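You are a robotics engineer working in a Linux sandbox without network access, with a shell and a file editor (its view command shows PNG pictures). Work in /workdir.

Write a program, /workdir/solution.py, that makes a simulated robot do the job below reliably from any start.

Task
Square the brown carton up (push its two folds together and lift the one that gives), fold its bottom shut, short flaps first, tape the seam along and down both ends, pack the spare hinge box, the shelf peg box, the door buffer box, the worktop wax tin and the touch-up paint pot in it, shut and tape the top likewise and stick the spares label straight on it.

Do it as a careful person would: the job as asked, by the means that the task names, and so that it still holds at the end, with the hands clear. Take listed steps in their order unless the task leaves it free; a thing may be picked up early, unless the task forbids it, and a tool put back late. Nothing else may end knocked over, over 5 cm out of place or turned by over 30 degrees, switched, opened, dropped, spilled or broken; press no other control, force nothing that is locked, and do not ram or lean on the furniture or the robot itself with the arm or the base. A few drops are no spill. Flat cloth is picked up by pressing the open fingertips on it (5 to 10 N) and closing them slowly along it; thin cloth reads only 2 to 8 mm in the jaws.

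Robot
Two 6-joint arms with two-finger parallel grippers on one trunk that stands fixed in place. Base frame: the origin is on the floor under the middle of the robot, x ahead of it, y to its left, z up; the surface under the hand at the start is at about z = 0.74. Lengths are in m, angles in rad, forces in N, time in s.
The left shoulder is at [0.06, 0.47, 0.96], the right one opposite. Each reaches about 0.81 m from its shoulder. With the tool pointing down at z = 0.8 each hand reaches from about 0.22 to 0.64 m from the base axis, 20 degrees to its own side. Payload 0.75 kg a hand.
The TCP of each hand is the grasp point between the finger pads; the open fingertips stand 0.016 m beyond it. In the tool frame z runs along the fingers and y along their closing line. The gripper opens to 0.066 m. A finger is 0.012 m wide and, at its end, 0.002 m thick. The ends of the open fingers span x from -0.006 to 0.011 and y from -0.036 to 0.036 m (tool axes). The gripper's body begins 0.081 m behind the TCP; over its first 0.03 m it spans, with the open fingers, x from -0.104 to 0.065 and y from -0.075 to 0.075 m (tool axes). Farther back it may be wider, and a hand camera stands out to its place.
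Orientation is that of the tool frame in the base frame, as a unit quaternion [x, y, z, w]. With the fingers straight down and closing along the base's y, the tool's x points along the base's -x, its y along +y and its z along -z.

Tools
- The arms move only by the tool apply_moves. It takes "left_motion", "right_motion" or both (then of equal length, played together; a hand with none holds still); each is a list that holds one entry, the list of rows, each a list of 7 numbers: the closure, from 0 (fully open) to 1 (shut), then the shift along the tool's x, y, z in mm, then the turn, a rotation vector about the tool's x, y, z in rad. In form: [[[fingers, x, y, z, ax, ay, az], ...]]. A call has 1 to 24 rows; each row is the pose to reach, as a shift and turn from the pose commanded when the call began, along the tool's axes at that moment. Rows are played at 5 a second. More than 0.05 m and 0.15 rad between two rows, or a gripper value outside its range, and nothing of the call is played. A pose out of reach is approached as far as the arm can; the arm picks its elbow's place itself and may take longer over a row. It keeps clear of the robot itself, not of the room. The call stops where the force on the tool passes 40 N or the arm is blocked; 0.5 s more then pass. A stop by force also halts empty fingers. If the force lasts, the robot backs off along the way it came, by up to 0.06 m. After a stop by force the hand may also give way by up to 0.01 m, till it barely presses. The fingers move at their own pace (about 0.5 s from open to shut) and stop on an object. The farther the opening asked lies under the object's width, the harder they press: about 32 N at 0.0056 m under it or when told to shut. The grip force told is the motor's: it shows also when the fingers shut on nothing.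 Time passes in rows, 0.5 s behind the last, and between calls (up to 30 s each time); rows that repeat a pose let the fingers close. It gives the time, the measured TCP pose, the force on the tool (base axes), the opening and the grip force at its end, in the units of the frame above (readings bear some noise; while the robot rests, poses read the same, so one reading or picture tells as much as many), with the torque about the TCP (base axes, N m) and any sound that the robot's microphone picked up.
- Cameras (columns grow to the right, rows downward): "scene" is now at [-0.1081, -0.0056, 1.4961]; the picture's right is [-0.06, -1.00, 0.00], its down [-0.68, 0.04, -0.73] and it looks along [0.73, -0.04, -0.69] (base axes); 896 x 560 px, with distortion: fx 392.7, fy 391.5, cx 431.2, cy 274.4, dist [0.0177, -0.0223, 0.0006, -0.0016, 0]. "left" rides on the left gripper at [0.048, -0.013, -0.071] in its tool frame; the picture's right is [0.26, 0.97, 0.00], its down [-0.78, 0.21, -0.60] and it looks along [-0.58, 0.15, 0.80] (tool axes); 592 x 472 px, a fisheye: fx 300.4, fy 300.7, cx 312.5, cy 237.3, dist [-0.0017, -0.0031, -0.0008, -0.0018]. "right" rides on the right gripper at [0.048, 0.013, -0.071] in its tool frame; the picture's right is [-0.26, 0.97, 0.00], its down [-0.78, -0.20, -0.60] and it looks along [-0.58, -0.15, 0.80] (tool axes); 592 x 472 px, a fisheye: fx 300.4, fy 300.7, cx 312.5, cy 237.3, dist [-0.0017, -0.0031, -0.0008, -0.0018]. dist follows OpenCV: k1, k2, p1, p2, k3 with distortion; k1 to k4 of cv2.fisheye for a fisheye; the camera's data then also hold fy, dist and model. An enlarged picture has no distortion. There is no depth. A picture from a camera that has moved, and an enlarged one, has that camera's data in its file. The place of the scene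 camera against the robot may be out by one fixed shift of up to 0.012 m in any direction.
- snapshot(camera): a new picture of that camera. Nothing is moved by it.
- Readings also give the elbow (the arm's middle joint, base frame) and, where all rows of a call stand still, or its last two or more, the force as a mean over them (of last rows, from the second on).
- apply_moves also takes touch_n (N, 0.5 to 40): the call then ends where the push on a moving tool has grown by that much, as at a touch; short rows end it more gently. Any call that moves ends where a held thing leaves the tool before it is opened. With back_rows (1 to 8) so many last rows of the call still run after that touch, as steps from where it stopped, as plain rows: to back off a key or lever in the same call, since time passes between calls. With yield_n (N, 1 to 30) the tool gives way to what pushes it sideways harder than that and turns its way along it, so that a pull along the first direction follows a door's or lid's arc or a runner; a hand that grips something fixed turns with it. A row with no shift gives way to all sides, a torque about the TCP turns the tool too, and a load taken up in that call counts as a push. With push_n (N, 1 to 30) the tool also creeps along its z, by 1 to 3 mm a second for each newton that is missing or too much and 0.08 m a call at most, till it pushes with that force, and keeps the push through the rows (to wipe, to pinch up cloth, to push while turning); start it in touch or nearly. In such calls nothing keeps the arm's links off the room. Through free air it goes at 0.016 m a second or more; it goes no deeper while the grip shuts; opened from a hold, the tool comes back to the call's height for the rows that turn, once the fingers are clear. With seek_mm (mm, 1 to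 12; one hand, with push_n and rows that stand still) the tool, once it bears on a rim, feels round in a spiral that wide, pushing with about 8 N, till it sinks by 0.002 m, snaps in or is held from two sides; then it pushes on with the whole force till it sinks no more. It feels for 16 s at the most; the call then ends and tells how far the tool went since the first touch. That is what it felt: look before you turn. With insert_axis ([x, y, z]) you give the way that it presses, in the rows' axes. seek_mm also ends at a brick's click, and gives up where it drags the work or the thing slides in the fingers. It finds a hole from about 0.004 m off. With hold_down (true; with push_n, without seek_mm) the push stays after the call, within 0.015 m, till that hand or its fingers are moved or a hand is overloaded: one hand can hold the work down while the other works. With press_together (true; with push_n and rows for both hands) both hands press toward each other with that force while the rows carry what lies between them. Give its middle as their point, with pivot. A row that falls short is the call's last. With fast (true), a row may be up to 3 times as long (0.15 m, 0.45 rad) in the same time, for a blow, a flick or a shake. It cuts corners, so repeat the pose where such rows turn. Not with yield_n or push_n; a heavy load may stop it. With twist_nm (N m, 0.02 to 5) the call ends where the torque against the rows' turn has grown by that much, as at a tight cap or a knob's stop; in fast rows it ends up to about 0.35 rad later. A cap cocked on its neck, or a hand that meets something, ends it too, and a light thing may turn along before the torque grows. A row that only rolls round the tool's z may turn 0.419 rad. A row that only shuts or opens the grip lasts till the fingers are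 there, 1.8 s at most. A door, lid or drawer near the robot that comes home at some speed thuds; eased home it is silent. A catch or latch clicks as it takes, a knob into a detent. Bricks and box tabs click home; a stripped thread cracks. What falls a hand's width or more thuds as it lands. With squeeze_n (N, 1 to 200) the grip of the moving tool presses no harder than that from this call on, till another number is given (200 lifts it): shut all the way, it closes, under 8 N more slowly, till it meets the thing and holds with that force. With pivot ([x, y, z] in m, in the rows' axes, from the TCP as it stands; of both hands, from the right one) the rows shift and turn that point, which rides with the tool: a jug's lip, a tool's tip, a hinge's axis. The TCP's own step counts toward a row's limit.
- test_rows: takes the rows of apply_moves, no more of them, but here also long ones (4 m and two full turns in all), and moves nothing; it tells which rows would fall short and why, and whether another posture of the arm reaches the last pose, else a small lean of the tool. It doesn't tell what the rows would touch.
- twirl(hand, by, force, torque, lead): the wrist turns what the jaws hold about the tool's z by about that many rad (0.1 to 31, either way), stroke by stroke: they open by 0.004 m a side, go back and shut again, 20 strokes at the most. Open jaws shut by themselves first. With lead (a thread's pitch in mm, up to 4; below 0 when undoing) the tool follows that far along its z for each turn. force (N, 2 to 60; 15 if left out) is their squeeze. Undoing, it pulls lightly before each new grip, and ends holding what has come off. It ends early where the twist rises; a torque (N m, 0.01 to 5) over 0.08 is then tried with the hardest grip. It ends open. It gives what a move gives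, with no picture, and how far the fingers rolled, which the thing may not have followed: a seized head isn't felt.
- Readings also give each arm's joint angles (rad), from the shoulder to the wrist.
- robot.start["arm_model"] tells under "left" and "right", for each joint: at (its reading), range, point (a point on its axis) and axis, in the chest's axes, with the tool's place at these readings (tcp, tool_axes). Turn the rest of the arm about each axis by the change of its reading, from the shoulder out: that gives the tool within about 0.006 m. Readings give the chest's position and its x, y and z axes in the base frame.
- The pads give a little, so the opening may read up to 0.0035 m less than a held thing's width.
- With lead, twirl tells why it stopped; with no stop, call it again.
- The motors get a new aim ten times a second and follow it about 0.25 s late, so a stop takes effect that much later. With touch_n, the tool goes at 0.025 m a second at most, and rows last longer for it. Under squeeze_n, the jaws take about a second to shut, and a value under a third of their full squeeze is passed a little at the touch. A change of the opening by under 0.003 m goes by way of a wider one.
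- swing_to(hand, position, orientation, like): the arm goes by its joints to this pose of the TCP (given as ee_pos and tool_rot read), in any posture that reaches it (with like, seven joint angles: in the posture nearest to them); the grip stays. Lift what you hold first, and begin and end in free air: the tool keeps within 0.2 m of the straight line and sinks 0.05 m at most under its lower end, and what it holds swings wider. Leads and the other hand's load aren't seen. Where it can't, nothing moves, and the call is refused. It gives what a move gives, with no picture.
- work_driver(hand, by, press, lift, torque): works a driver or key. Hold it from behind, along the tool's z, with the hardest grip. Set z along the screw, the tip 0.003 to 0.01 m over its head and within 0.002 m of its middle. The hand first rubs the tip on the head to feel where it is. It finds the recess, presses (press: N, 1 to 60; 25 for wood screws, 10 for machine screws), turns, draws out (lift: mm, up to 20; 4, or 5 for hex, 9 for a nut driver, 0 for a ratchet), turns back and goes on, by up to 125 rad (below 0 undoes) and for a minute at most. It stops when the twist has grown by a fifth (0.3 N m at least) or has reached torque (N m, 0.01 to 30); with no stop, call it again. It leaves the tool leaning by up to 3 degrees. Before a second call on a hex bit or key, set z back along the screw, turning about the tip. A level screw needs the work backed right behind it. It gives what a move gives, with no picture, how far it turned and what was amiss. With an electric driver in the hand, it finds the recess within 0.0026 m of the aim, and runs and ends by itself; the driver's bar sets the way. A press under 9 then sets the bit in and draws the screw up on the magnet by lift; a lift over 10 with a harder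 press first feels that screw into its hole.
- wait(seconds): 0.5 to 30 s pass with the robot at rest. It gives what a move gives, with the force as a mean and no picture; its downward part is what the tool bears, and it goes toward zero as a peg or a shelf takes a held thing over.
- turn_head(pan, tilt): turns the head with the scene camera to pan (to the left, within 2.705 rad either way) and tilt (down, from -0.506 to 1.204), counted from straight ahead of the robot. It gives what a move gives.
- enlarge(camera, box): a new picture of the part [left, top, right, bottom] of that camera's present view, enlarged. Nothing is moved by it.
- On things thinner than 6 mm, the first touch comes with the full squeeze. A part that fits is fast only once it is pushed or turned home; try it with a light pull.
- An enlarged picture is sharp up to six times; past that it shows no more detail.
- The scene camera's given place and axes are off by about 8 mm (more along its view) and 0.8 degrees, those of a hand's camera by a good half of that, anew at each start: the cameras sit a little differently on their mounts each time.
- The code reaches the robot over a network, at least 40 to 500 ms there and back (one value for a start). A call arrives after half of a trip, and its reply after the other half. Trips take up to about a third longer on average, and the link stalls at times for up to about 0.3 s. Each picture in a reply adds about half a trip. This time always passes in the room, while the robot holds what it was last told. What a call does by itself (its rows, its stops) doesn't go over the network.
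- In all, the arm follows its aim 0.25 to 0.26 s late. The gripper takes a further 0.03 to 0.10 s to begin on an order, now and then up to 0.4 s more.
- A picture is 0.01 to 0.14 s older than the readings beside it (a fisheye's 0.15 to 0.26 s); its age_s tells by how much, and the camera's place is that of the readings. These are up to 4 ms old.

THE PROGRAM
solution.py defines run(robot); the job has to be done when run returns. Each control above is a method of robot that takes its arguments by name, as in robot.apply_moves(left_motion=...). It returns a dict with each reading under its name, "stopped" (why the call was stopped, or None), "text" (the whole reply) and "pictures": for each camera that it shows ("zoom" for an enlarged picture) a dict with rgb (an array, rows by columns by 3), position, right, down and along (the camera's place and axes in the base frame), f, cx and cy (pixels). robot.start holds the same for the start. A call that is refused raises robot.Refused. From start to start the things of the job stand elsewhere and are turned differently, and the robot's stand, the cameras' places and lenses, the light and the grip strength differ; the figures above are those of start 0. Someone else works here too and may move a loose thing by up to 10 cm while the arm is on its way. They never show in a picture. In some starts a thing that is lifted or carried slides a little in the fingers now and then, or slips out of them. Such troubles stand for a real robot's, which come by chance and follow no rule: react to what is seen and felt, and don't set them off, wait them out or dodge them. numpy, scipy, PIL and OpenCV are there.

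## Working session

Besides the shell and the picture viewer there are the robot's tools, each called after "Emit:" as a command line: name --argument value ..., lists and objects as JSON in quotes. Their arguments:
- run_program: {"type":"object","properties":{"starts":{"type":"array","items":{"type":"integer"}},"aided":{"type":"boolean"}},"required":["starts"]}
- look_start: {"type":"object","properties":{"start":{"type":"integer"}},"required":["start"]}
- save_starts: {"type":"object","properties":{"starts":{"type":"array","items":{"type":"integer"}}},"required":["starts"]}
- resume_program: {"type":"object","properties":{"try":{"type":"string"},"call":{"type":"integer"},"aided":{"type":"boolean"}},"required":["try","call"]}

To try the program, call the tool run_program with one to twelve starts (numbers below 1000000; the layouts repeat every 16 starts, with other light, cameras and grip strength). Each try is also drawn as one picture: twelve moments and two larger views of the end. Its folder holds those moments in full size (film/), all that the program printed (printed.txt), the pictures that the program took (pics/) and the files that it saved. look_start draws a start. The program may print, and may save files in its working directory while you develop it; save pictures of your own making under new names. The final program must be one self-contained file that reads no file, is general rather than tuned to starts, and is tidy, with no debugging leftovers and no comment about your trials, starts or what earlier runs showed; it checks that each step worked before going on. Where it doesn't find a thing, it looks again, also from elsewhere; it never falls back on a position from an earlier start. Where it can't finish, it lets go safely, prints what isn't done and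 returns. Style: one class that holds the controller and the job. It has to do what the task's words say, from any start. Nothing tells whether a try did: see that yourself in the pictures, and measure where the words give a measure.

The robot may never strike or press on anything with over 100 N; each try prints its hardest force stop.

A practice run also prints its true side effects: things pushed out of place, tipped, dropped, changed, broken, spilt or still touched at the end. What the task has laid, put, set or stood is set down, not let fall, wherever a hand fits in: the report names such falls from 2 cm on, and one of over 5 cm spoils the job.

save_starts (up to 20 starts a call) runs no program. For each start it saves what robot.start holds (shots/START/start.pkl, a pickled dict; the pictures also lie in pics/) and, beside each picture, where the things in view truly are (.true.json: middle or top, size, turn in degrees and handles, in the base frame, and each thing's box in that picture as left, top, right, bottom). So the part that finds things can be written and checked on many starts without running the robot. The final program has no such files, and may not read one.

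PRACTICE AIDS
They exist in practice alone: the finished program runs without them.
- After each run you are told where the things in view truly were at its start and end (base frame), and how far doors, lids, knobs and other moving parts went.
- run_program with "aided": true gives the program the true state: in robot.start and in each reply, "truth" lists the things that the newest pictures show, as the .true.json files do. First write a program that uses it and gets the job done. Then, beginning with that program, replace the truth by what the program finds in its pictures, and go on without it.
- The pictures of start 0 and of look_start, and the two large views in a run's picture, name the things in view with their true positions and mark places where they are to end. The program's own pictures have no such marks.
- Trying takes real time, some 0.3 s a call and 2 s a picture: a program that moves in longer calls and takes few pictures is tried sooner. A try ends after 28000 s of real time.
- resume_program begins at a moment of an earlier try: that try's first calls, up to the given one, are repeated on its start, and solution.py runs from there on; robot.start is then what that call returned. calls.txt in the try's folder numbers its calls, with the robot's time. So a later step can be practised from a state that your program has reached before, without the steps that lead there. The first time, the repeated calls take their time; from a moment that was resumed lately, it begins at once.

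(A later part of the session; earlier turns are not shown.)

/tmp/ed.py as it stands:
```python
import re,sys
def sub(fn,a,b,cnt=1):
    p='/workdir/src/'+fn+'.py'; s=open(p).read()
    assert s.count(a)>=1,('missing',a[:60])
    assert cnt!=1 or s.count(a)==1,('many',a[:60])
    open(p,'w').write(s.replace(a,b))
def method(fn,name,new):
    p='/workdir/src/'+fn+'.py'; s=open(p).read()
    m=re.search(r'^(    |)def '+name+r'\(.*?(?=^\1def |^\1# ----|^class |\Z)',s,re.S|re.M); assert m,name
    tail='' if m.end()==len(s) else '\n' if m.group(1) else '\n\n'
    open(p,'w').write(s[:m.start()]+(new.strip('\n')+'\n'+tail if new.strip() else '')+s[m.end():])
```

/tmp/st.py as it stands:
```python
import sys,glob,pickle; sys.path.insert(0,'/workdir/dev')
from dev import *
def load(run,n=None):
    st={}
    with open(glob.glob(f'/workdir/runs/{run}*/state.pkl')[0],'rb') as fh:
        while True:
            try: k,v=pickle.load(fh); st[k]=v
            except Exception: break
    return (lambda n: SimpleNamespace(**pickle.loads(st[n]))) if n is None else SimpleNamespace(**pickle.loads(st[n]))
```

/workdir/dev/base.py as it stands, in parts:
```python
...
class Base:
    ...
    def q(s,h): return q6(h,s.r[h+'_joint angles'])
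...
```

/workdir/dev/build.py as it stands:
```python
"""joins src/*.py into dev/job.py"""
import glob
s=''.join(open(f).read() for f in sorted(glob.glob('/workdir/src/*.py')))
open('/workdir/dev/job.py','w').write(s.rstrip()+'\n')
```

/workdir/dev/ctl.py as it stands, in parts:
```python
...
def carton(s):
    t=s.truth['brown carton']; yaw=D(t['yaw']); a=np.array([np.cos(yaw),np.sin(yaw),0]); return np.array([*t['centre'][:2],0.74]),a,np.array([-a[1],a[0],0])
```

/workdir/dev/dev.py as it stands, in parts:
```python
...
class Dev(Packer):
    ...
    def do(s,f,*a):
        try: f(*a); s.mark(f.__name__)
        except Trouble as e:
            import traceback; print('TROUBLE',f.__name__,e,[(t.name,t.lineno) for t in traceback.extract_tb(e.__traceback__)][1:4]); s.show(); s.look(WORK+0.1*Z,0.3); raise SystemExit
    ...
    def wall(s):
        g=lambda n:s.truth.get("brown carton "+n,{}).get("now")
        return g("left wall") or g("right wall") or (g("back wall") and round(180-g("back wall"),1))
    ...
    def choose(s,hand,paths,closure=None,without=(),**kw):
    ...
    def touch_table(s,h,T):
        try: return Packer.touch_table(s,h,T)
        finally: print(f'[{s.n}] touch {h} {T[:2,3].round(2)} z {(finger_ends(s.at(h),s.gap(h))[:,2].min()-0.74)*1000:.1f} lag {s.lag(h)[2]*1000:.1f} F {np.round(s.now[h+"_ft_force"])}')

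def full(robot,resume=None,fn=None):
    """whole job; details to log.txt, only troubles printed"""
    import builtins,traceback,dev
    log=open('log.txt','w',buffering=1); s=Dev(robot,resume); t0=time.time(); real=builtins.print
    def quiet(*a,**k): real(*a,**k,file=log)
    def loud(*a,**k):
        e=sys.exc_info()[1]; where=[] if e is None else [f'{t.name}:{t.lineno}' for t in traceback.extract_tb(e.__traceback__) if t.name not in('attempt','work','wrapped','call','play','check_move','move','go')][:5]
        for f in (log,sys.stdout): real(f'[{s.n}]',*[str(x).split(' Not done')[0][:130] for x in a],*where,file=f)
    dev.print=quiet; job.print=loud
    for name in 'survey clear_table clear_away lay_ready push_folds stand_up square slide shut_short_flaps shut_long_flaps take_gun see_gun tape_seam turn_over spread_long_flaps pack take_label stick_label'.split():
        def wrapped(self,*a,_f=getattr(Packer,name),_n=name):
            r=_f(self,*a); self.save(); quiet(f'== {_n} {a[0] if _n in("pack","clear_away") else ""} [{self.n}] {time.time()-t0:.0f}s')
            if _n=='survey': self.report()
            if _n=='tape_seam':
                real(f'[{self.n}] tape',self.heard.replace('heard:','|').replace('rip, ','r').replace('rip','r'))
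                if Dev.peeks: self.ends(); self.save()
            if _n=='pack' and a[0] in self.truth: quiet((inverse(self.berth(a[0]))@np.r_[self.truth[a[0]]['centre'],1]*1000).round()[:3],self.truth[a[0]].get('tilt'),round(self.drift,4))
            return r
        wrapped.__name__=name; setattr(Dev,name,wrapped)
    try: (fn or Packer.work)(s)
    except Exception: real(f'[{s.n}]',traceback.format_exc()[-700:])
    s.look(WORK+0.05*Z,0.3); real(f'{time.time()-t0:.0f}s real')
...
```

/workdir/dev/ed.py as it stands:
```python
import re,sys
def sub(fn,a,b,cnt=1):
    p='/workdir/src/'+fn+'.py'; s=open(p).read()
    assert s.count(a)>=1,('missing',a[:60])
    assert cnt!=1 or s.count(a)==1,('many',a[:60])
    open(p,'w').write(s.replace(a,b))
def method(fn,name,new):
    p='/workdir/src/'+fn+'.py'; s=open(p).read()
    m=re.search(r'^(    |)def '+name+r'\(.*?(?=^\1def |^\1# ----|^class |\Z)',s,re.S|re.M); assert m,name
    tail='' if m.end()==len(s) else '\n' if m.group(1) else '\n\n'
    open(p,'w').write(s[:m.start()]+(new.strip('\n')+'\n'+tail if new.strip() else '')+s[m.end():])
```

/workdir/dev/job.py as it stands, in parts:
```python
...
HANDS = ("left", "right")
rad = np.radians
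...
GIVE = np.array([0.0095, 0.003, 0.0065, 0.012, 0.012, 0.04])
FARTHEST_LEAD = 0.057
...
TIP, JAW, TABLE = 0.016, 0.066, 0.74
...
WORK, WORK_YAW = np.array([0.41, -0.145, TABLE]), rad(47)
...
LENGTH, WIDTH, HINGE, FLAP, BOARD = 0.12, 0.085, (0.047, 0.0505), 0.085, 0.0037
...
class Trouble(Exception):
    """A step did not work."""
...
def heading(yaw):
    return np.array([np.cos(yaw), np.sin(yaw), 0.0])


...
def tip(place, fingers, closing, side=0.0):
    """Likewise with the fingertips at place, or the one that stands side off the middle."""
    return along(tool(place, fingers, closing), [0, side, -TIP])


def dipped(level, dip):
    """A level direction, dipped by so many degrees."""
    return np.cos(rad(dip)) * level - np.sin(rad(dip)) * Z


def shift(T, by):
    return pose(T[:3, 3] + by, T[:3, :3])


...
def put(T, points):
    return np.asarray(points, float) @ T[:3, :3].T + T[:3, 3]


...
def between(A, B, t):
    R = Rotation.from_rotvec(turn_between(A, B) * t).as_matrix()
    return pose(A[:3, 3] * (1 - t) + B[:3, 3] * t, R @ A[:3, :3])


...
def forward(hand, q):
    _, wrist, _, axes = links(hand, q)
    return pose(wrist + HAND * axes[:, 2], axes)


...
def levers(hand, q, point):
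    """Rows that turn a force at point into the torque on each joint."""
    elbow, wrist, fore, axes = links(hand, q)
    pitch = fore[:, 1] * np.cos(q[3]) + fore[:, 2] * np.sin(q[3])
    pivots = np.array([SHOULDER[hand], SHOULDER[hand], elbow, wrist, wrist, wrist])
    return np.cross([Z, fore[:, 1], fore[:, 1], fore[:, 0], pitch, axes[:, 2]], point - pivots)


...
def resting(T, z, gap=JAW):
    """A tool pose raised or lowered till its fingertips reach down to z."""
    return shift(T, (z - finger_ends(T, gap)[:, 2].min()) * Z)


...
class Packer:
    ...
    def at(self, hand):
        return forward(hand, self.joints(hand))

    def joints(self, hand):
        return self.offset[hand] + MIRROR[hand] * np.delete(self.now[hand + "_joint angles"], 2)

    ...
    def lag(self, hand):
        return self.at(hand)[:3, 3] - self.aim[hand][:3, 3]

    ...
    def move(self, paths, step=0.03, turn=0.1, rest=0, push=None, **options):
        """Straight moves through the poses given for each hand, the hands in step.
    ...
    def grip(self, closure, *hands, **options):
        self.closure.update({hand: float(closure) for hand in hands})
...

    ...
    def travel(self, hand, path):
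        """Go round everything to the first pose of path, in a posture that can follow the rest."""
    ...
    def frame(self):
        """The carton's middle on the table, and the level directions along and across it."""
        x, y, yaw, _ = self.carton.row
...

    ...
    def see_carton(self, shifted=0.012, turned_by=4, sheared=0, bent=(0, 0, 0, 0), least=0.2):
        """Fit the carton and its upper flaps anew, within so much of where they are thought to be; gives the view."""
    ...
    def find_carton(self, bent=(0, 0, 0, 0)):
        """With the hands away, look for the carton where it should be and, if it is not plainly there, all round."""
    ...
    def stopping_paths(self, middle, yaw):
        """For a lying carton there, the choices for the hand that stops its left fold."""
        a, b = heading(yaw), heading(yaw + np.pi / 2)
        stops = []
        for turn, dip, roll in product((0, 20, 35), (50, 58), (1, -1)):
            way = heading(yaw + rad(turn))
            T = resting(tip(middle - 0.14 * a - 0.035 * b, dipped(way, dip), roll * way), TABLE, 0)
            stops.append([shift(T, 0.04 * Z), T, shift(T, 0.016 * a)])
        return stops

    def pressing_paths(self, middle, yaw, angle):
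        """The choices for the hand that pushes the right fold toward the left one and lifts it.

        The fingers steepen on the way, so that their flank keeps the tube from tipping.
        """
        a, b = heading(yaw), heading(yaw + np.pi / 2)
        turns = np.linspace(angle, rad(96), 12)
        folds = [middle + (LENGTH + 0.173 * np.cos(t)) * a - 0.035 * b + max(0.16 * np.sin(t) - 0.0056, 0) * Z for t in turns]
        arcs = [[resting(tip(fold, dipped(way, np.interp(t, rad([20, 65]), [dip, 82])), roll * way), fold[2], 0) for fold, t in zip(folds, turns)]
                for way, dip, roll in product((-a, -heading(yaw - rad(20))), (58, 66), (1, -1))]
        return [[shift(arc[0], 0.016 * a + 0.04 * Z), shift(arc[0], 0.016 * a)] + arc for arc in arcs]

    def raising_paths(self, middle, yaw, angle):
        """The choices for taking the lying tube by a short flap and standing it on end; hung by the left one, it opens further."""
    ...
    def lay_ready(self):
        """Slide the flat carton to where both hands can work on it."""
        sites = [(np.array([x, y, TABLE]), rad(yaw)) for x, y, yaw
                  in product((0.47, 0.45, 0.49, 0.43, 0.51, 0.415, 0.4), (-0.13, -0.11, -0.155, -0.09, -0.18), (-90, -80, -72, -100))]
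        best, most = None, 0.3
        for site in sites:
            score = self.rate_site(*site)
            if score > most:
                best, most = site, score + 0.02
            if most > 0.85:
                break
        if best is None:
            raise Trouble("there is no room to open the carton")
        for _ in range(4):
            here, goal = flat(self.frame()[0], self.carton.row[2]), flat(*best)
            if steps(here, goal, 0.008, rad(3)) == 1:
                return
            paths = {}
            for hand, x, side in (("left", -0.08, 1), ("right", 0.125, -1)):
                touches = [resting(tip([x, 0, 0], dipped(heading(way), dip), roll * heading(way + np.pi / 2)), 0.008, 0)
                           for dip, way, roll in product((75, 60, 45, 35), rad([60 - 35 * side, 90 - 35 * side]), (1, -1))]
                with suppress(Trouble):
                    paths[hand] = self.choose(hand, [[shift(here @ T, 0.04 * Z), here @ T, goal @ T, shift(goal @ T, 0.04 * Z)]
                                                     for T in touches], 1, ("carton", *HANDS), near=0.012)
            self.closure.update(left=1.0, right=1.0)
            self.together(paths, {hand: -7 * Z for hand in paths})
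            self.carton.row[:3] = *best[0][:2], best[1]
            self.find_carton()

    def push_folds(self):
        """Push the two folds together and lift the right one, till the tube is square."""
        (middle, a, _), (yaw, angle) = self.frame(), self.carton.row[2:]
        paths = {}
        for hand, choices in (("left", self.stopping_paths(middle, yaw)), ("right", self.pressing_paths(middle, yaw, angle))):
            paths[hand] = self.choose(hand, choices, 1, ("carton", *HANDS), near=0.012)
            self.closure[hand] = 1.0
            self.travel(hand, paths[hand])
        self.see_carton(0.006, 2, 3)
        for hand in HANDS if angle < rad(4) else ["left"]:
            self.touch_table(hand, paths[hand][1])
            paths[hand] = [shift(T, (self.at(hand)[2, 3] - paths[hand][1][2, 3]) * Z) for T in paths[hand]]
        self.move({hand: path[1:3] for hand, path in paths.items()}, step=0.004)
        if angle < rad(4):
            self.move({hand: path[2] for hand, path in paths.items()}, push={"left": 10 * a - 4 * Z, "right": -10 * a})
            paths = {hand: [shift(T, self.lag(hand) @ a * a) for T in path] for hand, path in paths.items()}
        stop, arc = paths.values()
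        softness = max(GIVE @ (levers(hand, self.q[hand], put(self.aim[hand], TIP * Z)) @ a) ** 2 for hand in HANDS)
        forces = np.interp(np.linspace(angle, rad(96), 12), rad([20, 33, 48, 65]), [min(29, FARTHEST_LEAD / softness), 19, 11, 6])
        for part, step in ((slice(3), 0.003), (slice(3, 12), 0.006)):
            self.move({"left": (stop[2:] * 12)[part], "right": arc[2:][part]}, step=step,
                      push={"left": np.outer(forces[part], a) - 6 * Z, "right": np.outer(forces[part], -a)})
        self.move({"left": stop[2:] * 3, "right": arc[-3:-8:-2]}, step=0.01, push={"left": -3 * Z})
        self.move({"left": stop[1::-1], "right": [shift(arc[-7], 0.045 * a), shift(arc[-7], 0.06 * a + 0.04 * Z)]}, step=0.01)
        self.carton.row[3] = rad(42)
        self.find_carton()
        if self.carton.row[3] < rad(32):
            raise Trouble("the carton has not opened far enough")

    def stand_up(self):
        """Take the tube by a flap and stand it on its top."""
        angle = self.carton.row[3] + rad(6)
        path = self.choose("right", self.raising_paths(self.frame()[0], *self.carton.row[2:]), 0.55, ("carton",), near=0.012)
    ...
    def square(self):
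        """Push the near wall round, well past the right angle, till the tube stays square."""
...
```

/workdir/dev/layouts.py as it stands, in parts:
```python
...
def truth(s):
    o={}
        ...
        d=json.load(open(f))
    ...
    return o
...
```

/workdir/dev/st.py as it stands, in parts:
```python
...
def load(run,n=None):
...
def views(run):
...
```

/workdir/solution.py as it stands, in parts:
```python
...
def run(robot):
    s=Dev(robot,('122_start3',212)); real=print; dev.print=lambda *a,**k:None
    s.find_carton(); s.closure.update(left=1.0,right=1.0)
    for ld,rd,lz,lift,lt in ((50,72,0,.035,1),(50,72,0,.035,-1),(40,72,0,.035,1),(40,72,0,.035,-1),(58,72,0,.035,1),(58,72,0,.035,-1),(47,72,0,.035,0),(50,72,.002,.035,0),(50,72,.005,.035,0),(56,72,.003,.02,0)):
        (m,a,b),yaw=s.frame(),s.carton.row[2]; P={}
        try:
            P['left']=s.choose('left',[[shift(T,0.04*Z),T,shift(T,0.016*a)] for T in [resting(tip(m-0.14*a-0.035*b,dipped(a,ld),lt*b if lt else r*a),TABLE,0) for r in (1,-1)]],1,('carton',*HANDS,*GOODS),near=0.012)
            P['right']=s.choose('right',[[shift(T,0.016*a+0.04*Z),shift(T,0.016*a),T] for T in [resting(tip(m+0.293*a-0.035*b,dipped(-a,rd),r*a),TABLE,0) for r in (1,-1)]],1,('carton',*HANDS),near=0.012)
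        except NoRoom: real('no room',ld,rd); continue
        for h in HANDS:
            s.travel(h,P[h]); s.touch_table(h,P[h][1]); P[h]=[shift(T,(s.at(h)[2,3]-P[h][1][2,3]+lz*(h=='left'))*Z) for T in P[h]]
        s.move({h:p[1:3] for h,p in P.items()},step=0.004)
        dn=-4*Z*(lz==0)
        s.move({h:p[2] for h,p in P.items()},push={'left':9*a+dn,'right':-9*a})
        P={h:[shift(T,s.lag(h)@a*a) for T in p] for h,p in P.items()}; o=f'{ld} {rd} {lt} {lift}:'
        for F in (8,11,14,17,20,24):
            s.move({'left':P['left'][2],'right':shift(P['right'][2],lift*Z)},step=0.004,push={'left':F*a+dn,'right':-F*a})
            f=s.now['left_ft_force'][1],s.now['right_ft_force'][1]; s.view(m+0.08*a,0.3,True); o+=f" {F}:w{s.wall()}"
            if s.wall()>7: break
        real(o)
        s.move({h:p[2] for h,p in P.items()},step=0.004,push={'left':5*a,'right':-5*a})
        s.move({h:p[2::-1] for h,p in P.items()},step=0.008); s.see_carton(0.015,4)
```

Emit:
resume_program --try "122_start3" --call 212 --aided true

```text
start 3: the program crashed; ended at 534 s after 99 calls; force stops 0; side effects: none; picture: runs/129_start3/film.png
truly, at the start (base frame, m): brown carton middle [0.446, -0.131, 0.742], turned -95.0 degrees; spare hinge box middle [0.383, 0.174, 0.757], turned -34.0 degrees; brown carton inside top [0.402, -0.126, 0.828], turned -95.0 degrees; shelf peg box middle [0.367, 0.077, 0.753], turned 166.0 degrees; door buffer box middle [0.536, 0.276, 0.755], turned 175.0 degrees; worktop wax tin middle [0.608, 0.039, 0.753], turned 162.0 degrees; touch-up paint pot middle [0.581, 0.171, 0.765], turned 164.0 degrees; spares label middle [0.675, 0.196, 0.815], turned -68.0 degrees; brown carton left bottom flap middle [0.36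, -0.087, 0.749], turned to 0.0 degrees (shut 90.0, open 0.0); brown carton front bottom flap middle [0.353, -0.122, 0.742], turned to 0.0 degrees (shut 90.0, open 0.0); brown carton left wall middle [0.45, -0.096, 0.749], turned to 2.0 degrees (shut 90.0, open 0.0); brown carton back bottom flap middle [0.337, -0.291, 0.752], turned to 0.0 degrees (shut 90.0, open 0.0); brown carton back wall middle [0.431, -0.3, 0.752], turned to 178.0 degrees (shut 90.0, open 0.0); brown carton left top flap middle [0.539, -0.104, 0.749], turned to 0.0 degrees (shut 90.0, open 0.0); brown carton right bottom flap middle [0.338, -0.326, 0.745], turned to -0.0 degrees (shut 90.0, open 0.0); brown carton front top flap middle [0.54, -0.139, 0.742], turned to 0.0 degrees (shut 90.0, open 0.0)
truly, at the end (base frame, m): brown carton middle [0.488, -0.057, 0.742], turned -89.0 degrees; spare hinge box middle [0.385, 0.172, 0.757], turned -34.0 degrees; brown carton inside top [0.443, -0.058, 0.828], turned -89.0 degrees; shelf peg box middle [0.362, 0.311, 0.753], turned 180.0 degrees; door buffer box middle [0.536, 0.276, 0.755], turned 175.0 degrees; worktop wax tin middle [0.465, 0.392, 0.753], turned 139.0 degrees; touch-up paint pot middle [0.581, 0.171, 0.765], turned 164.0 degrees; spares label middle [0.675, 0.196, 0.815], turned -68.0 degrees; brown carton left bottom flap middle [0.397, -0.024, 0.748], turned to 0.3 degrees (shut 90.0, open 0.0); brown carton left wall middle [0.487, -0.022, 0.749], turned to 2.0 degrees (shut 90.0, open 0.0); brown carton front bottom flap middle [0.394, -0.06, 0.742], turned to 0.0 degrees (shut 90.0, open 0.0); brown carton left top flap middle [0.577, -0.02, 0.749], turned to 0.0 degrees (shut 90.0, open 0.0); brown carton front top flap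 middle [0.581, -0.055, 0.742], turned to 0.0 degrees (shut 90.0, open 0.0); blue tape gun middle [0.603, -0.592, 0.769], turned 15.0 degrees; brown carton right wall middle [0.493, -0.262, 0.745], turned to 2.0 degrees (shut 90.0, open 0.0); brown carton right bottom flap middle [0.403, -0.264, 0.745], turned to -0.0 degrees (shut 90.0, open 0.0)
truly, parts that move: brown carton left bottom flap turns from 90 (shut) to 0 (open) degrees: 0 at the start, 0 to 0.3 on the way, 0.3 at the end; brown carton front bottom flap turns from 90 (shut) to 0 (open) degrees: 0 at the start, 0 to 0.1 on the way, 0 at the end; brown carton left wall turns from 90 (shut) to 0 (open) degrees: 2 at the start, 2 to 2.1 on the way, 2 at the end; brown carton back bottom flap turns from 90 (shut) to 0 (open) degrees: 0 at the start, 0 to 0.2 on the way, 0.2 at the end; brown carton back wall turns from 90 (shut) to 0 (open) degrees: 178 at the start, 177.9 to 178 on the way, 178 at the end; brown carton left top flap turns from 90 (shut) to 0 (open) degrees: 0 at the start, 0 to 0 on the way, 0 at the end; brown carton right bottom flap turns from 90 (shut) to 0 (open) degrees: -0 at the start, -0 to 0.1 on the way, -0 at the end; brown carton front top flap turns from 90 (shut) to 0 (open) degrees: 0 at the start, 0 to 0.1 on the way, 0 at the end
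50 72 1 0.035: 8:w2.0 11:w2.0 14:w2.0 17:w2.0 20:w2.0 24:w2.1
50 72 -1 0.035: 8:w2.0 11:w2.0 14:w2.0 17:w2.0 20:w2.0 24:w2.0
40 72 1 0.035: 8:w2.0 11:w2.0 14:w2.0 17:w2.0 20:w2.0 24:w2.0
no room 40 72
58 72 1 0.035: 8:w2.0 11:w2.0 14:w2.0 17:w2.1 20:w2.1 24:w2.0
Traceback (most recent call last):
  File "solution.py", line 25, in run
    s.move({h:p[2::-1] for h,p in P.items()},step=0.008); s.see_carton(0.015,4)
                                                          ~~~~~~~~~~~~^^^^^^^^^
  File "/workdir/dev/dev.py", line 134, in see_carton
    try: v=Packer.see_carton(s,*a,**k)
           ~~~~~~~~~~~~~~~~~^^^^^^^^^^
  File "/workdir/dev/job.py", line 1206, in see_carton
    raise Trouble("the carton is not as it should be")
job.Trouble: the carton is not as it should be
```

```bash
cd /workdir; python3 - <<'E'
s=open('solution.py').read()
a=s.index('for ld,rd'); b=s.index(':\n',a)
s=s[:a]+'for ld,rd,lz,lift,lt,g in ((50,72,0,.035,0,1.5),(50,72,0,.035,0,3),(56,72,0,.035,0,3),(50,72,0,.035,0,0),(50,72,0,.02,0,1.5),(50,72,0,.02,0,3),(50,58,0,.035,0,2),(56,72,0,.035,0,1.5),(50,72,0,.035,0,4.5))'+s[b:]
s=s.replace("        for h in HANDS:\n            s.travel(h,P[h]); s.touch","        s.grip(1-g/66,'left'); s.grip(1-g/66,'left')\n        for h in HANDS:\n            s.travel(h,P[h]); s.touch").replace("{lt} {lift}:","g{g}/{s.gap(\"left\")*1000:.1f} {lift}:").replace("(8,11,14,17,20,24)","(8,11,14,17,21)")
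s=s.replace("o+=f\" {F}:w{s.wall()}\"","o+=f\" {F}:w{s.wall()},g{s.gap('left')*1000:.1f}\"").replace("s.see_carton(0.015,4)","s.see_carton(0.03,8)")
open('solution.py','w').write(s)
E
```

```text
(no output)
```

Emit:
resume_program --try "122_start3" --call 212 --aided true

```text
start 3: the program ran to its end; ended at 660 s after 201 calls; force stops 0; side effects: none; picture: runs/130_start3/film.png
truly, at the start (base frame, m): brown carton middle [0.446, -0.131, 0.742], turned -95.0 degrees; spare hinge box middle [0.383, 0.174, 0.757], turned -34.0 degrees; brown carton inside top [0.402, -0.126, 0.828], turned -95.0 degrees; shelf peg box middle [0.367, 0.077, 0.753], turned 166.0 degrees; door buffer box middle [0.536, 0.276, 0.755], turned 175.0 degrees; worktop wax tin middle [0.608, 0.039, 0.753], turned 162.0 degrees; touch-up paint pot middle [0.581, 0.171, 0.765], turned 164.0 degrees; spares label middle [0.675, 0.196, 0.815], turned -68.0 degrees; brown carton left bottom flap middle [0.36, -0.087, 0.749], turned to 0.0 degrees (shut 90.0, open 0.0); brown carton front bottom flap middle [0.353, -0.122, 0.742], turned to 0.0 degrees (shut 90.0, open 0.0); brown carton left wall middle [0.45, -0.096, 0.749], turned to 2.0 degrees (shut 90.0, open 0.0); brown carton back bottom flap middle [0.337, -0.291, 0.752], turned to 0.0 degrees (shut 90.0, open 0.0); brown carton back wall middle [0.431, -0.3, 0.752], turned to 178.0 degrees (shut 90.0, open 0.0); brown carton left top flap middle [0.539, -0.104, 0.749], turned to 0.0 degrees (shut 90.0, open 0.0); brown carton right bottom flap middle [0.338, -0.326, 0.745], turned to -0.0 degrees (shut 90.0, open 0.0); brown carton front top flap middle [0.54, -0.139, 0.742], turned to 0.0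 degrees (shut 90.0, open 0.0)
truly, at the end (base frame, m): brown carton middle [0.497, -0.14, 0.742], turned -89.0 degrees; spare hinge box middle [0.38, 0.176, 0.757], turned -35.0 degrees; brown carton inside top [0.452, -0.14, 0.828], turned -89.0 degrees; shelf peg box middle [0.362, 0.311, 0.753], turned 180.0 degrees; door buffer box middle [0.536, 0.276, 0.755], turned 175.0 degrees; worktop wax tin middle [0.465, 0.392, 0.753], turned 139.0 degrees; touch-up paint pot middle [0.581, 0.171, 0.765], turned 164.0 degrees; spares label middle [0.675, 0.196, 0.815], turned -68.0 degrees; brown carton right wall middle [0.5, -0.345, 0.745], turned to 2.0 degrees (shut 90.0, open 0.0); brown carton left bottom flap middle [0.406, -0.106, 0.749], turned to 0.0 degrees (shut 90.0, open 0.0); brown carton left wall middle [0.496, -0.105, 0.749], turned to 2.0 degrees (shut 90.0, open 0.0); brown carton right bottom flap middle [0.41, -0.346, 0.745], turned to -0.0 degrees (shut 90.0, open 0.0); brown carton back wall middle [0.499, -0.31, 0.752], turned to 178.0 degrees (shut 90.0, open 0.0); brown carton back bottom flap middle [0.405, -0.311, 0.752], turned to 0.0 degrees (shut 90.0, open 0.0); brown carton front bottom flap middle [0.403, -0.141, 0.742], turned to 0.1 degrees (shut 90.0, open 0.0); brown carton right top flap middle [0.59, -0.343, 0.745], turned to -0.0 degrees (shut 90.0, open 0.0)
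truly, parts that move: brown carton left bottom flap turns from 90 (shut) to 0 (open) degrees: 0 at the start, 0 to 0 on the way, 0 at the end; brown carton front bottom flap turns from 90 (shut) to 0 (open) degrees: 0 at the start, 0 to 0.1 on the way, 0.1 at the end; brown carton left wall turns from 90 (shut) to 0 (open) degrees: 2 at the start, 2 to 13.6 on the way, 2 at the end; brown carton back bottom flap turns from 90 (shut) to 0 (open) degrees: 0 at the start, 0 to 0 on the way, 0 at the end; brown carton back wall turns from 90 (shut) to 0 (open) degrees: 178 at the start, 166.4 to 178 on the way, 178 at the end; brown carton left top flap turns from 90 (shut) to 0 (open) degrees: 0 at the start, 0 to 0 on the way, 0 at the end; brown carton right bottom flap turns from 90 (shut) to 0 (open) degrees: -0 at the start, -0 to -0 on the way, -0 at the end; brown carton front top flap turns from 90 (shut) to 0 (open) degrees: 0 at the start, 0 to 0.1 on the way, 0.1 at the end
50 72 g1.5/1.1 0.035: 8:w2.0,g1.4 11:w2.0,g1.1 14:w2.0,g0.6 17:w2.0,g0.4 21:w2.0,g0.2
50 72 g3/1.3 0.035: 8:w2.0,g1.4 11:w2.0,g1.2 14:w2.0,g0.9 17:w13.6,g0.8
56 72 g3/1.3 0.035: 8:w2.0,g0.9 11:w2.0,g1.2 14:w2.0,g0.6 17:w13.6,g0.4
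50 72 g0/0.0 0.035: 8:w2.0,g0.0 11:w2.0,g0.0 14:w9.4,g0.0
50 72 g1.5/1.6 0.02: 8:w2.0,g1.3 11:w2.0,g0.9 14:w2.0,g0.6 17:w2.0,g0.5 21:w2.0,g0.0
50 72 g3/1.5 0.02: 8:w2.0,g1.5 11:w2.0,g1.2 14:w2.0,g0.8 17:w7.8,g0.7
50 58 g2/1.7 0.035: 8:w2.0,g1.6 11:w2.0,g1.2 14:w2.0,g0.8 17:w2.0,g0.4 21:w2.0,g0.4
56 72 g1.5/1.3 0.035: 8:w2.0,g1.3 11:w2.0,g1.2 14:w6.2,g0.5 17:w12.8,g0.3
50 72 g4.5/4.5 0.035: 8:w2.0,g4.8 11:w2.0,g4.9 14:w2.0,g5.3 17:w2.0,g5.2 21:w2.0,g5.9
```

```bash
cd /workdir; python3 - <<'E'
s=open('solution.py').read()
a=s.index('for ld,rd'); b=s.index(':\n',a)
s=s[:a]+'for ld,rd,lz,lift,lt,g in [(50,rd,0,.02,0,g) for rd,g in ((58,6),(58,8),(58,4),(58,7),(58,0),(58,9),(58,6),(58,8),(58,5),(58,7),(70,7),(70,7),(70,0),(70,0),(58,10.5))]'+s[b:]
s=s.replace("        s.grip(1-g/66,'left'); s.grip(1-g/66,'left')\n","").replace("+lz*(h=='left'))","+g/1000*(h=='right'))").replace("g{g}/{s.gap(\"left\")*1000:.1f} {lift}:","rz{g}/{dz*1000:.1f}:")
s=s.replace("        dn=-4*Z","        dz=s.lag('right')[2]\n        dn=-4*Z").replace(",g{s.gap('left')*1000:.1f}\"","\"").replace("for F in (8,11,14,17,21)","for F in (8,11,14,18,22)")
open('solution.py','w').write(s)
E
tail -14 solution.py | cut -c1-170
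```

```text
        for h in HANDS:
            s.travel(h,P[h]); s.touch_table(h,P[h][1]); P[h]=[shift(T,(s.at(h)[2,3]-P[h][1][2,3]+g/1000*(h=='right'))*Z) for T in P[h]]
        s.move({h:p[1:3] for h,p in P.items()},step=0.004)
        dz=s.lag('right')[2]
        dn=-4*Z*(lz==0)
        s.move({h:p[2] for h,p in P.items()},push={'left':9*a+dn,'right':-9*a})
        P={h:[shift(T,s.lag(h)@a*a) for T in p] for h,p in P.items()}; o=f'{ld} {rd} rz{g}/{dz*1000:.1f}:'
        for F in (8,11,14,18,22):
            s.move({'left':P['left'][2],'right':shift(P['right'][2],lift*Z)},step=0.004,push={'left':F*a+dn,'right':-F*a})
            f=s.now['left_ft_force'][1],s.now['right_ft_force'][1]; s.view(m+0.08*a,0.3,True); o+=f" {F}:w{s.wall()}"
            if s.wall()>7: break
        real(o)
        s.move({h:p[2] for h,p in P.items()},step=0.004,push={'left':5*a,'right':-5*a})
        s.move({h:p[2::-1] for h,p in P.items()},step=0.008); s.see_carton(0.03,8)
```

Emit:
resume_program --try "122_start3" --call 212 --aided true

```text
start 3: the program ran to its end; ended at 787 s after 314 calls; force stops 0; side effects: none; picture: runs/131_start3/film.png
truly, at the start (base frame, m): brown carton middle [0.446, -0.131, 0.742], turned -95.0 degrees; spare hinge box middle [0.383, 0.174, 0.757], turned -34.0 degrees; brown carton inside top [0.402, -0.126, 0.828], turned -95.0 degrees; shelf peg box middle [0.367, 0.077, 0.753], turned 166.0 degrees; door buffer box middle [0.536, 0.276, 0.755], turned 175.0 degrees; worktop wax tin middle [0.608, 0.039, 0.753], turned 162.0 degrees; touch-up paint pot middle [0.581, 0.171, 0.765], turned 164.0 degrees; spares label middle [0.675, 0.196, 0.815], turned -68.0 degrees; brown carton left bottom flap middle [0.36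, -0.087, 0.749], turned to 0.0 degrees (shut 90.0, open 0.0); brown carton front bottom flap middle [0.353, -0.122, 0.742], turned to 0.0 degrees (shut 90.0, open 0.0); brown carton left wall middle [0.45, -0.096, 0.749], turned to 2.0 degrees (shut 90.0, open 0.0); brown carton back bottom flap middle [0.337, -0.291, 0.752], turned to 0.0 degrees (shut 90.0, open 0.0); brown carton back wall middle [0.431, -0.3, 0.752], turned to 178.0 degrees (shut 90.0, open 0.0); brown carton left top flap middle [0.539, -0.104, 0.749], turned to 0.0 degrees (shut 90.0, open 0.0); brown carton right bottom flap middle [0.338, -0.326, 0.745], turned to -0.0 degrees (shut 90.0, open 0.0); brown carton front top flap middle [0.54, -0.139, 0.742], turned to 0.0 degrees (shut 90.0, open 0.0)
truly, at the end (base frame, m): brown carton middle [0.499, -0.052, 0.742], turned -82.0 degrees; spare hinge box middle [0.381, 0.177, 0.757], turned -35.0 degrees; brown carton inside top [0.455, -0.058, 0.828], turned -82.0 degrees; shelf peg box middle [0.362, 0.311, 0.753], turned 180.0 degrees; door buffer box middle [0.536, 0.276, 0.755], turned 175.0 degrees; worktop wax tin middle [0.465, 0.392, 0.753], turned 139.0 degrees; touch-up paint pot middle [0.581, 0.171, 0.765], turned 164.0 degrees; spares label middle [0.675, 0.196, 0.815], turned -68.0 degrees; brown carton right bottom flap middle [0.44, -0.267, 0.745], turned to 0.1 degrees (shut 90.0, open 0.0); brown carton right wall middle [0.529, -0.255, 0.745], turned to 2.0 degrees (shut 90.0, open 0.0); brown carton back bottom flap middle [0.431, -0.233, 0.751], turned to 0.2 degrees (shut 90.0, open 0.0); brown carton back wall middle [0.524, -0.22, 0.752], turned to 178.0 degrees (shut 90.0, open 0.0); brown carton left wall middle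 [0.494, -0.017, 0.749], turned to 2.0 degrees (shut 90.0, open 0.0); brown carton left top flap middle [0.583, -0.004, 0.749], turned to 0.1 degrees (shut 90.0, open 0.0); brown carton left bottom flap middle [0.405, -0.03, 0.748], turned to 0.2 degrees (shut 90.0, open 0.0); brown carton back top flap middle [0.616, -0.206, 0.751], turned to 0.2 degrees (shut 90.0, open 0.0)
truly, parts that move: brown carton left bottom flap turns from 90 (shut) to 0 (open) degrees: 0 at the start, 0 to 0.3 on the way, 0.2 at the end; brown carton front bottom flap turns from 90 (shut) to 0 (open) degrees: 0 at the start, 0 to 0.2 on the way, 0.1 at the end; brown carton left wall turns from 90 (shut) to 0 (open) degrees: 2 at the start, 2 to 10.3 on the way, 2 at the end; brown carton back bottom flap turns from 90 (shut) to 0 (open) degrees: 0 at the start, 0 to 0.2 on the way, 0.2 at the end; brown carton back wall turns from 90 (shut) to 0 (open) degrees: 178 at the start, 169.7 to 178 on the way, 178 at the end; brown carton left top flap turns from 90 (shut) to 0 (open) degrees: 0 at the start, 0 to 0.1 on the way, 0.1 at the end; brown carton right bottom flap turns from 90 (shut) to 0 (open) degrees: -0 at the start, -0 to 0.1 on the way, 0.1 at the end; brown carton front top flap turns from 90 (shut) to 0 (open) degrees: 0 at the start, 0 to 0.1 on the way, 0 at the end
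50 58 rz6/-2.1: 8:w2.0 11:w2.0 14:w2.0 18:w9.3
50 58 rz8/-1.6: 8:w2.0 11:w2.0 14:w7.9
50 58 rz4/-3.0: 8:w2.0 11:w2.0 14:w2.0 18:w6.9 22:w9.5
50 58 rz7/-2.6: 8:w2.0 11:w2.0 14:w2.0 18:w2.0 22:w10.3
50 58 rz0/-0.0: 8:w2.0 11:w2.0 14:w2.0 18:w2.0 22:w8.1
50 58 rz9/-1.9: 8:w2.5 11:w6.0 14:w8.5
50 58 rz6/-2.8: 8:w2.0 11:w2.0 14:w2.0 18:w2.0 22:w2.0
50 58 rz8/-2.5: 8:w2.0 11:w2.0 14:w2.0 18:w2.0 22:w2.0
50 58 rz5/-1.0: 8:w2.0 11:w2.0 14:w2.0 18:w2.0 22:w2.0
50 58 rz7/-2.2: 8:w2.0 11:w2.0 14:w2.0 18:w2.0 22:w2.0
50 70 rz7/0.8: 8:w2.0 11:w2.0 14:w2.0 18:w2.0 22:w2.0
50 70 rz7/0.2: 8:w2.0 11:w2.5 14:w8.4
50 70 rz0/0.8: 8:w2.0 11:w2.0 14:w2.0 18:w2.0 22:w2.0
50 70 rz0/-0.2: 8:w2.0 11:w2.0 14:w2.0 18:w2.0 22:w2.0
50 58 rz10.5/-1.1: 8:w2.0 11:w2.0 14:w2.0 18:w2.0 22:w2.0
```

```bash
cd /workdir; cat > /tmp/a.py <<'E'
import sys; sys.path.insert(0,'/workdir/dev')
from st import *
S=load('131_start3'); V=views('131_start3')
for n,v in V.items():
    if n<213: continue
    try: s=S(n+1); p=S(n-3)
    except Exception: continue
    t=v.truth['brown carton']; r=s.carton.row
    o=''
    for h in HANDS:
        T=forward(h,p.offset[h]+MIRROR[h]*np.delete(p._now[h+'_joint angles'],2)); e=put(T,TIP*Z); a=heading(r[2])
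        o+=f" {h[0]} a{(e-[*t['centre'][:2],0])@a*1000:.0f} z{(e[2]-0.74)*1000:.1f} dip{np.degrees(np.arcsin(-T[2,2])):.0f} F{np.round(p._now[h+'_ft_force']).astype(int).tolist()}"
    print(n,t['centre'][:2],t['yaw'],((r[:2]-t['centre'][:2])*1000).round(),o)
E
OMP_NUM_THREADS=1 python3 /tmp/a.py
```

```text
Traceback (most recent call last):
  File "/tmp/a.py", line 11, in <module>
    T=forward(h,p.offset[h]+MIRROR[h]*np.delete(p._now[h+'_joint angles'],2)); e=put(T,TIP*Z); a=heading(r[2])
                                                ^^^^^^
AttributeError: 'types.SimpleNamespace' object has no attribute '_now'
```

```bash
cd /workdir; sed -i 's/n<213/n<217/; s/S(n-3)/S(n-2)/' /tmp/a.py; OMP_NUM_THREADS=1 python3 /tmp/a.py
```

```text
236 [0.478, -0.122] -81.0 [-3. -1.]  l a-118 z4.5 dip50 F[0, 5, 0] r a289 z7.3 dip58 F[-1, -5, 1]
253 [0.481, -0.122] -81.0 [-3. -1.]  l a-119 z5.8 dip50 F[-3, 6, 0] r a290 z8.6 dip58 F[-2, -4, 1]
274 [0.486, -0.123] -82.0 [-3. -1.]  l a-118 z3.3 dip50 F[-2, 6, -1] r a288 z5.6 dip58 F[-1, -4, 1]
295 [0.489, -0.123] -82.0 [-3. -1.]  l a-117 z3.9 dip50 F[-2, 6, 0] r a290 z7.7 dip58 F[-3, -4, 0]
316 [0.495, -0.126] -83.0 [-3. -1.]  l a-118 z3.1 dip50 F[-1, 5, 3] r a288 z1.3 dip58 F[0, -5, 1]
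333 [0.498, -0.126] -83.0 [-4. -1.]  l a-118 z3.5 dip50 F[-2, 5, 1] r a289 z9.3 dip58 F[-1, -5, 1]
355 [0.502, -0.126] -83.0 [-4. -1.]  l a-117 z7.3 dip49 F[0, 5, 0] r a290 z7.6 dip58 F[-2, -5, 1]
376 [0.506, -0.097] -87.0 [-7. -1.]  l a-68 z13.8 dip48 F[1, -2, 2] r a298 z10.5 dip57 F[-3, 1, 4]
398 [0.508, -0.074] -89.0 [-3. -0.]  l a-63 z14.7 dip49 F[1, -2, 2] r a286 z9.8 dip57 F[-4, 1, 5]
419 [0.503, -0.017] -91.0 [ -6. -23.]  l a-33 z13.7 dip49 F[1, 0, 0] r a328 z9.2 dip57 F[-2, 0, 1]
443 [0.503, -0.016] -92.0 [-3. -1.]  l a-64 z15.6 dip49 F[-1, 0, 1] r a286 z11.6 dip69 F[1, 0, 1]
461 [0.506, -0.013] -91.0 [-4. -0.]  l a-119 z-0.1 dip50 F[-1, 7, 3] r a290 z9.6 dip70 F[-2, -5, 1]
483 [0.509, -0.012] -91.0 [-4. -1.]  l a-117 z6.6 dip50 F[-2, 6, 2] r a291 z2.5 dip70 F[-1, -5, 1]
504 [0.513, -0.013] -91.0 [-4. -0.]  l a-119 z5.3 dip50 F[-4, 6, 3] r a290 z3.1 dip70 F[0, -6, 1]
```

```bash
cd /workdir; python3 - <<'E'
s=open('solution.py').read()
a=s.index('for ld,rd'); b=s.index(':\n',a)
s=s[:a]+'for ld,rd,lz,lift,lt,g in [(50,rd,0,.02,0,g) for rd,g in ((58,7.5),(58,6),(58,9),(58,0),(66,7.5),(58,7.5),(58,10.5),(72,0),(58,7.5),(58,4.5),(66,7.5),(58,7.5))]'+s[b:]
s=s.replace("dn=-4*Z*(lz==0)","dn=-9*Z").replace("        dz=s.lag('right')[2]\n","        z0=P['right'][2][2,3]; P['right']=[shift(T,-s.lag('right')[2]*Z) for T in P['right']]; s.go('right',P['right'][2]); dz=s.at('right')[2,3]-z0\n")
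s=s.replace("s.move({h:p[1:3] for h,p in P.items()},step=0.004)","s.move({h:[p[1],between(p[1],p[2],0.5)] for h,p in P.items()},step=0.004,push={'left':-2*Z})").replace("s.go('right',P['right'][2])","s.move({h:p[2] for h,p in P.items()},step=0.004,push={'left':-2*Z})")
s=s.replace("        real(o)","        real(o,f\"lz{s.lag('left')[2]*1000:.1f}\")")
open('solution.py','w').write(s)
E
```

```text
(no output)
```

Emit:
resume_program --try "122_start3" --call 212 --aided true

```text
start 3: the program ran to its end; ended at 701 s after 241 calls; force stops 0; side effects: none; picture: runs/132_start3/film.png
truly, at the start (base frame, m): brown carton middle [0.446, -0.131, 0.742], turned -95.0 degrees; spare hinge box middle [0.383, 0.174, 0.757], turned -34.0 degrees; brown carton inside top [0.402, -0.126, 0.828], turned -95.0 degrees; shelf peg box middle [0.367, 0.077, 0.753], turned 166.0 degrees; door buffer box middle [0.536, 0.276, 0.755], turned 175.0 degrees; worktop wax tin middle [0.608, 0.039, 0.753], turned 162.0 degrees; touch-up paint pot middle [0.581, 0.171, 0.765], turned 164.0 degrees; spares label middle [0.675, 0.196, 0.815], turned -68.0 degrees; brown carton left bottom flap middle [0.36, -0.087, 0.749], turned to 0.0 degrees (shut 90.0, open 0.0); brown carton front bottom flap middle [0.353, -0.122, 0.742], turned to 0.0 degrees (shut 90.0, open 0.0); brown carton left wall middle [0.45, -0.096, 0.749], turned to 2.0 degrees (shut 90.0, open 0.0); brown carton back bottom flap middle [0.337, -0.291, 0.752], turned to 0.0 degrees (shut 90.0, open 0.0); brown carton back wall middle [0.431, -0.3, 0.752], turned to 178.0 degrees (shut 90.0, open 0.0); brown carton left top flap middle [0.539, -0.104, 0.749], turned to 0.0 degrees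 (shut 90.0, open 0.0); brown carton right bottom flap middle [0.338, -0.326, 0.745], turned to -0.0 degrees (shut 90.0, open 0.0); brown carton front top flap middle [0.54, -0.139, 0.742], turned to 0.0 degrees (shut 90.0, open 0.0)
truly, at the end (base frame, m): brown carton middle [0.467, -0.119, 0.742], turned -75.0 degrees; spare hinge box middle [0.377, 0.185, 0.757], turned -36.0 degrees; brown carton inside top [0.424, -0.131, 0.828], turned -75.0 degrees; shelf peg box middle [0.362, 0.311, 0.753], turned 180.0 degrees; door buffer box middle [0.536, 0.276, 0.755], turned 175.0 degrees; worktop wax tin middle [0.465, 0.392, 0.753], turned 139.0 degrees; touch-up paint pot middle [0.581, 0.171, 0.765], turned 164.0 degrees; spares label middle [0.675, 0.196, 0.815], turned -68.0 degrees; brown carton left wall middle [0.458, -0.085, 0.749], turned to 2.0 degrees (shut 90.0, open 0.0); brown carton right wall middle [0.521, -0.317, 0.745], turned to 2.0 degrees (shut 90.0, open 0.0); brown carton right bottom flap middle [0.434, -0.34, 0.745], turned to -0.0 degrees (shut 90.0, open 0.0); brown carton left bottom flap middle [0.371, -0.108, 0.749], turned to 0.0 degrees (shut 90.0, open 0.0); brown carton back wall middle [0.511, -0.283, 0.752], turned to 178.0 degrees (shut 90.0, open 0.0); brown carton back bottom flap middle [0.421, -0.307, 0.752], turned to 0.0 degrees (shut 90.0, open 0.0); brown carton front bottom flap middle [0.377, -0.143, 0.742], turned to 0.1 degrees (shut 90.0, open 0.0); brown carton left top flap middle [0.545, -0.061, 0.749], turned to 0.0 degrees (shut 90.0, open 0.0)
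truly, parts that move: brown carton left bottom flap turns from 90 (shut) to 0 (open) degrees: 0 at the start, 0 to 0 on the way, 0 at the end; brown carton front bottom flap turns from 90 (shut) to 0 (open) degrees: 0 at the start, 0 to 0.1 on the way, 0.1 at the end; brown carton left wall turns from 90 (shut) to 0 (open) degrees: 2 at the start, 2 to 9.1 on the way, 2 at the end; brown carton back bottom flap turns from 90 (shut) to 0 (open) degrees: 0 at the start, 0 to 0 on the way, 0 at the end; brown carton back wall turns from 90 (shut) to 0 (open) degrees: 178 at the start, 170.9 to 178 on the way, 178 at the end; brown carton left top flap turns from 90 (shut) to 0 (open) degrees: 0 at the start, 0 to 0 on the way, 0 at the end; brown carton right bottom flap turns from 90 (shut) to 0 (open) degrees: -0 at the start, -0 to -0 on the way, -0 at the end; brown carton front top flap turns from 90 (shut) to 0 (open) degrees: 0 at the start, 0 to 0.1 on the way, 0.1 at the end
50 58 rz7.5/0.7: 8:w2.0 11:w2.0 14:w6.9 18:w8.7 lz-2.2
50 58 rz6/0.7: 8:w2.0 11:w4.3 14:w8.1 lz-4.0
50 58 rz9/0.7: 8:w2.0 11:w2.0 14:w2.0 18:w2.0 22:w2.0 lz3.0
50 58 rz0/0.5: 8:w2.0 11:w2.0 14:w2.0 18:w2.0 22:w2.0 lz0.9
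50 66 rz7.5/-0.0: 8:w2.0 11:w5.4 14:w8.4 lz-1.9
50 58 rz7.5/0.1: 8:w2.7 11:w4.0 14:w9.1 lz-0.9
50 58 rz10.5/-1.5: 8:w2.0 11:w4.0 14:w8.9 lz-0.1
50 72 rz0/0.7: 8:w2.0 11:w2.0 14:w2.0 18:w2.0 22:w7.8 lz-0.3
50 58 rz7.5/-0.5: 8:w2.0 11:w6.2 14:w8.8 lz1.3
50 58 rz4.5/0.3: 8:w2.0 11:w2.0 14:w2.0 18:w2.0 22:w2.0 lz0.9
50 66 rz7.5/-0.2: 8:w2.0 11:w2.0 14:w8.5 lz-0.2
50 58 rz7.5/-1.3: 8:w2.3 11:w6.1 14:w8.5 lz0.8
```

```bash
cd /workdir; cat > /tmp/e.py <<'E'
import sys; sys.path.insert(0,'/workdir/dev')
from ed import *
V='20_vision'; C='60_carton'; F='70_flaps'; T='75_tape'
sub(C,'product((0, 20, 35), (50, 58), (1, -1))','product((0, 15, 30), (50, 53), (1, -1))')
method(C,'pressing_paths','''
    def pressing_paths(self, middle, yaw, angle):
        """The choices for the hand that pushes the right fold toward the left one and lifts it.

        A flat fold gives only if it is pushed between its two layers. Later the fingers steepen, to keep the tube from tipping.
        """
        a, b = heading(yaw), heading(yaw + np.pi / 2)
        turns, under = np.linspace(angle, rad(96), 12), 0.002 if angle < rad(6) else 0.012
        folds = [middle + (LENGTH + 0.173 * np.cos(t)) * a - 0.035 * b + (BOARD + 0.166 * np.sin(t) - under) * Z for t in turns]
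        arcs = [[resting(tip(fold, dipped(way, np.interp(t, rad([20, 65]), [dip, 78])), roll * way), fold[2], 0) for fold, t in zip(folds, turns)]
                for way, dip, roll in product((-a, -heading(yaw - rad(20))), (58, 66), (1, -1))]
        return [[shift(arc[0], 0.016 * a + 0.04 * Z), shift(arc[0], 0.016 * a)] + arc for arc in arcs]
''')
method(C,'push_folds','''
    def push_folds(self):
        """Push the two folds together and lift the right one, till the tube is square."""
        (middle, a, _), (yaw, angle) = self.frame(), self.carton.row[2:]
        angle, paths = angle if angle > rad(6) else rad(2), {}
        for hand, choices in (("left", self.stopping_paths(middle, yaw)), ("right", self.pressing_paths(middle, yaw, angle))):
            paths[hand] = self.choose(hand, choices, 1, ("carton", *HANDS), near=0.012)
            self.closure[hand] = 1.0
            self.travel(hand, paths[hand])
        self.see_carton(0.006, 2, 3)
        for hand in HANDS if angle < rad(6) else ["left"]:
            T = resting(paths[hand][1], TABLE, 0)
            self.touch_table(hand, T)
            paths[hand] = [shift(P, (self.at(hand)[2, 3] - T[2, 3]) * Z) for P in paths[hand]]
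        self.move({hand: [path[1], between(*path[1:3], 0.5)] for hand, path in paths.items()}, step=0.004, push={"left": -2 * Z})
        stop, arc = paths["left"][2], [shift(T, -self.lag("right")[2] * Z) for T in paths["right"][2:]]
        self.move({"left": stop, "right": arc[0]}, step=0.004, push={"left": -2 * Z})
        if angle < rad(6):
            self.move({"left": stop, "right": arc[0]}, push={"left": 9 * a - 9 * Z, "right": -9 * a})
            stop, arc = shift(stop, self.lag("left") @ a * a), [shift(T, self.lag("right") @ a * a) for T in arc]
        softness = max(GIVE @ (levers(hand, self.q[hand], put(self.aim[hand], TIP * Z)) @ a) ** 2 for hand in HANDS)
        forces = np.interp(np.linspace(angle, rad(96), 12), rad([20, 33, 48, 65]), [min(23, FARTHEST_LEAD / softness), 18, 11, 6])
        for part, step in ((slice(1, 4), 0.003), (slice(4, 12), 0.006)):
            self.move({"left": ([stop] * 12)[part], "right": arc[part]}, step=step,
                      push={"left": np.outer(forces[part], a) - 9 * Z, "right": np.outer(forces[part], -a)})
        self.move({"left": [stop] * 3, "right": arc[-3:-8:-2]}, step=0.01, push={"left": -3 * Z})
        self.move({"left": paths["left"][1::-1], "right": [shift(arc[-7], 0.045 * a), shift(arc[-7], 0.06 * a + 0.04 * Z)]}, step=0.01)
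        self.carton.row[3] = rad(42)
        self.find_carton()
        if self.carton.row[3] < rad(32):
            raise Trouble("the carton has not opened far enough")
''')
sub(C,'(-90, -80, -72, -100)','(-85, -78, -92, -70)')
E
python3 /tmp/e.py; cat > solution.py <<'E'
import sys; sys.path.insert(0,'/workdir/dev')
from dev import *
def run(robot):
    s=Dev(robot,('122_start3',212))
    s.find_carton()
    Dev.split=3; Dev.watch=(np.array([0.47,-0.15,0.8]),0.32)
    s.do(s.push_folds)
    Dev.split=False; Dev.watch=None
    s.do(s.stand_up); s.do(s.square); s.do(s.slide,WORK,WORK_YAW,0.025); s.do(s.shut_short_flaps)
E
```

```text
(no output)
```

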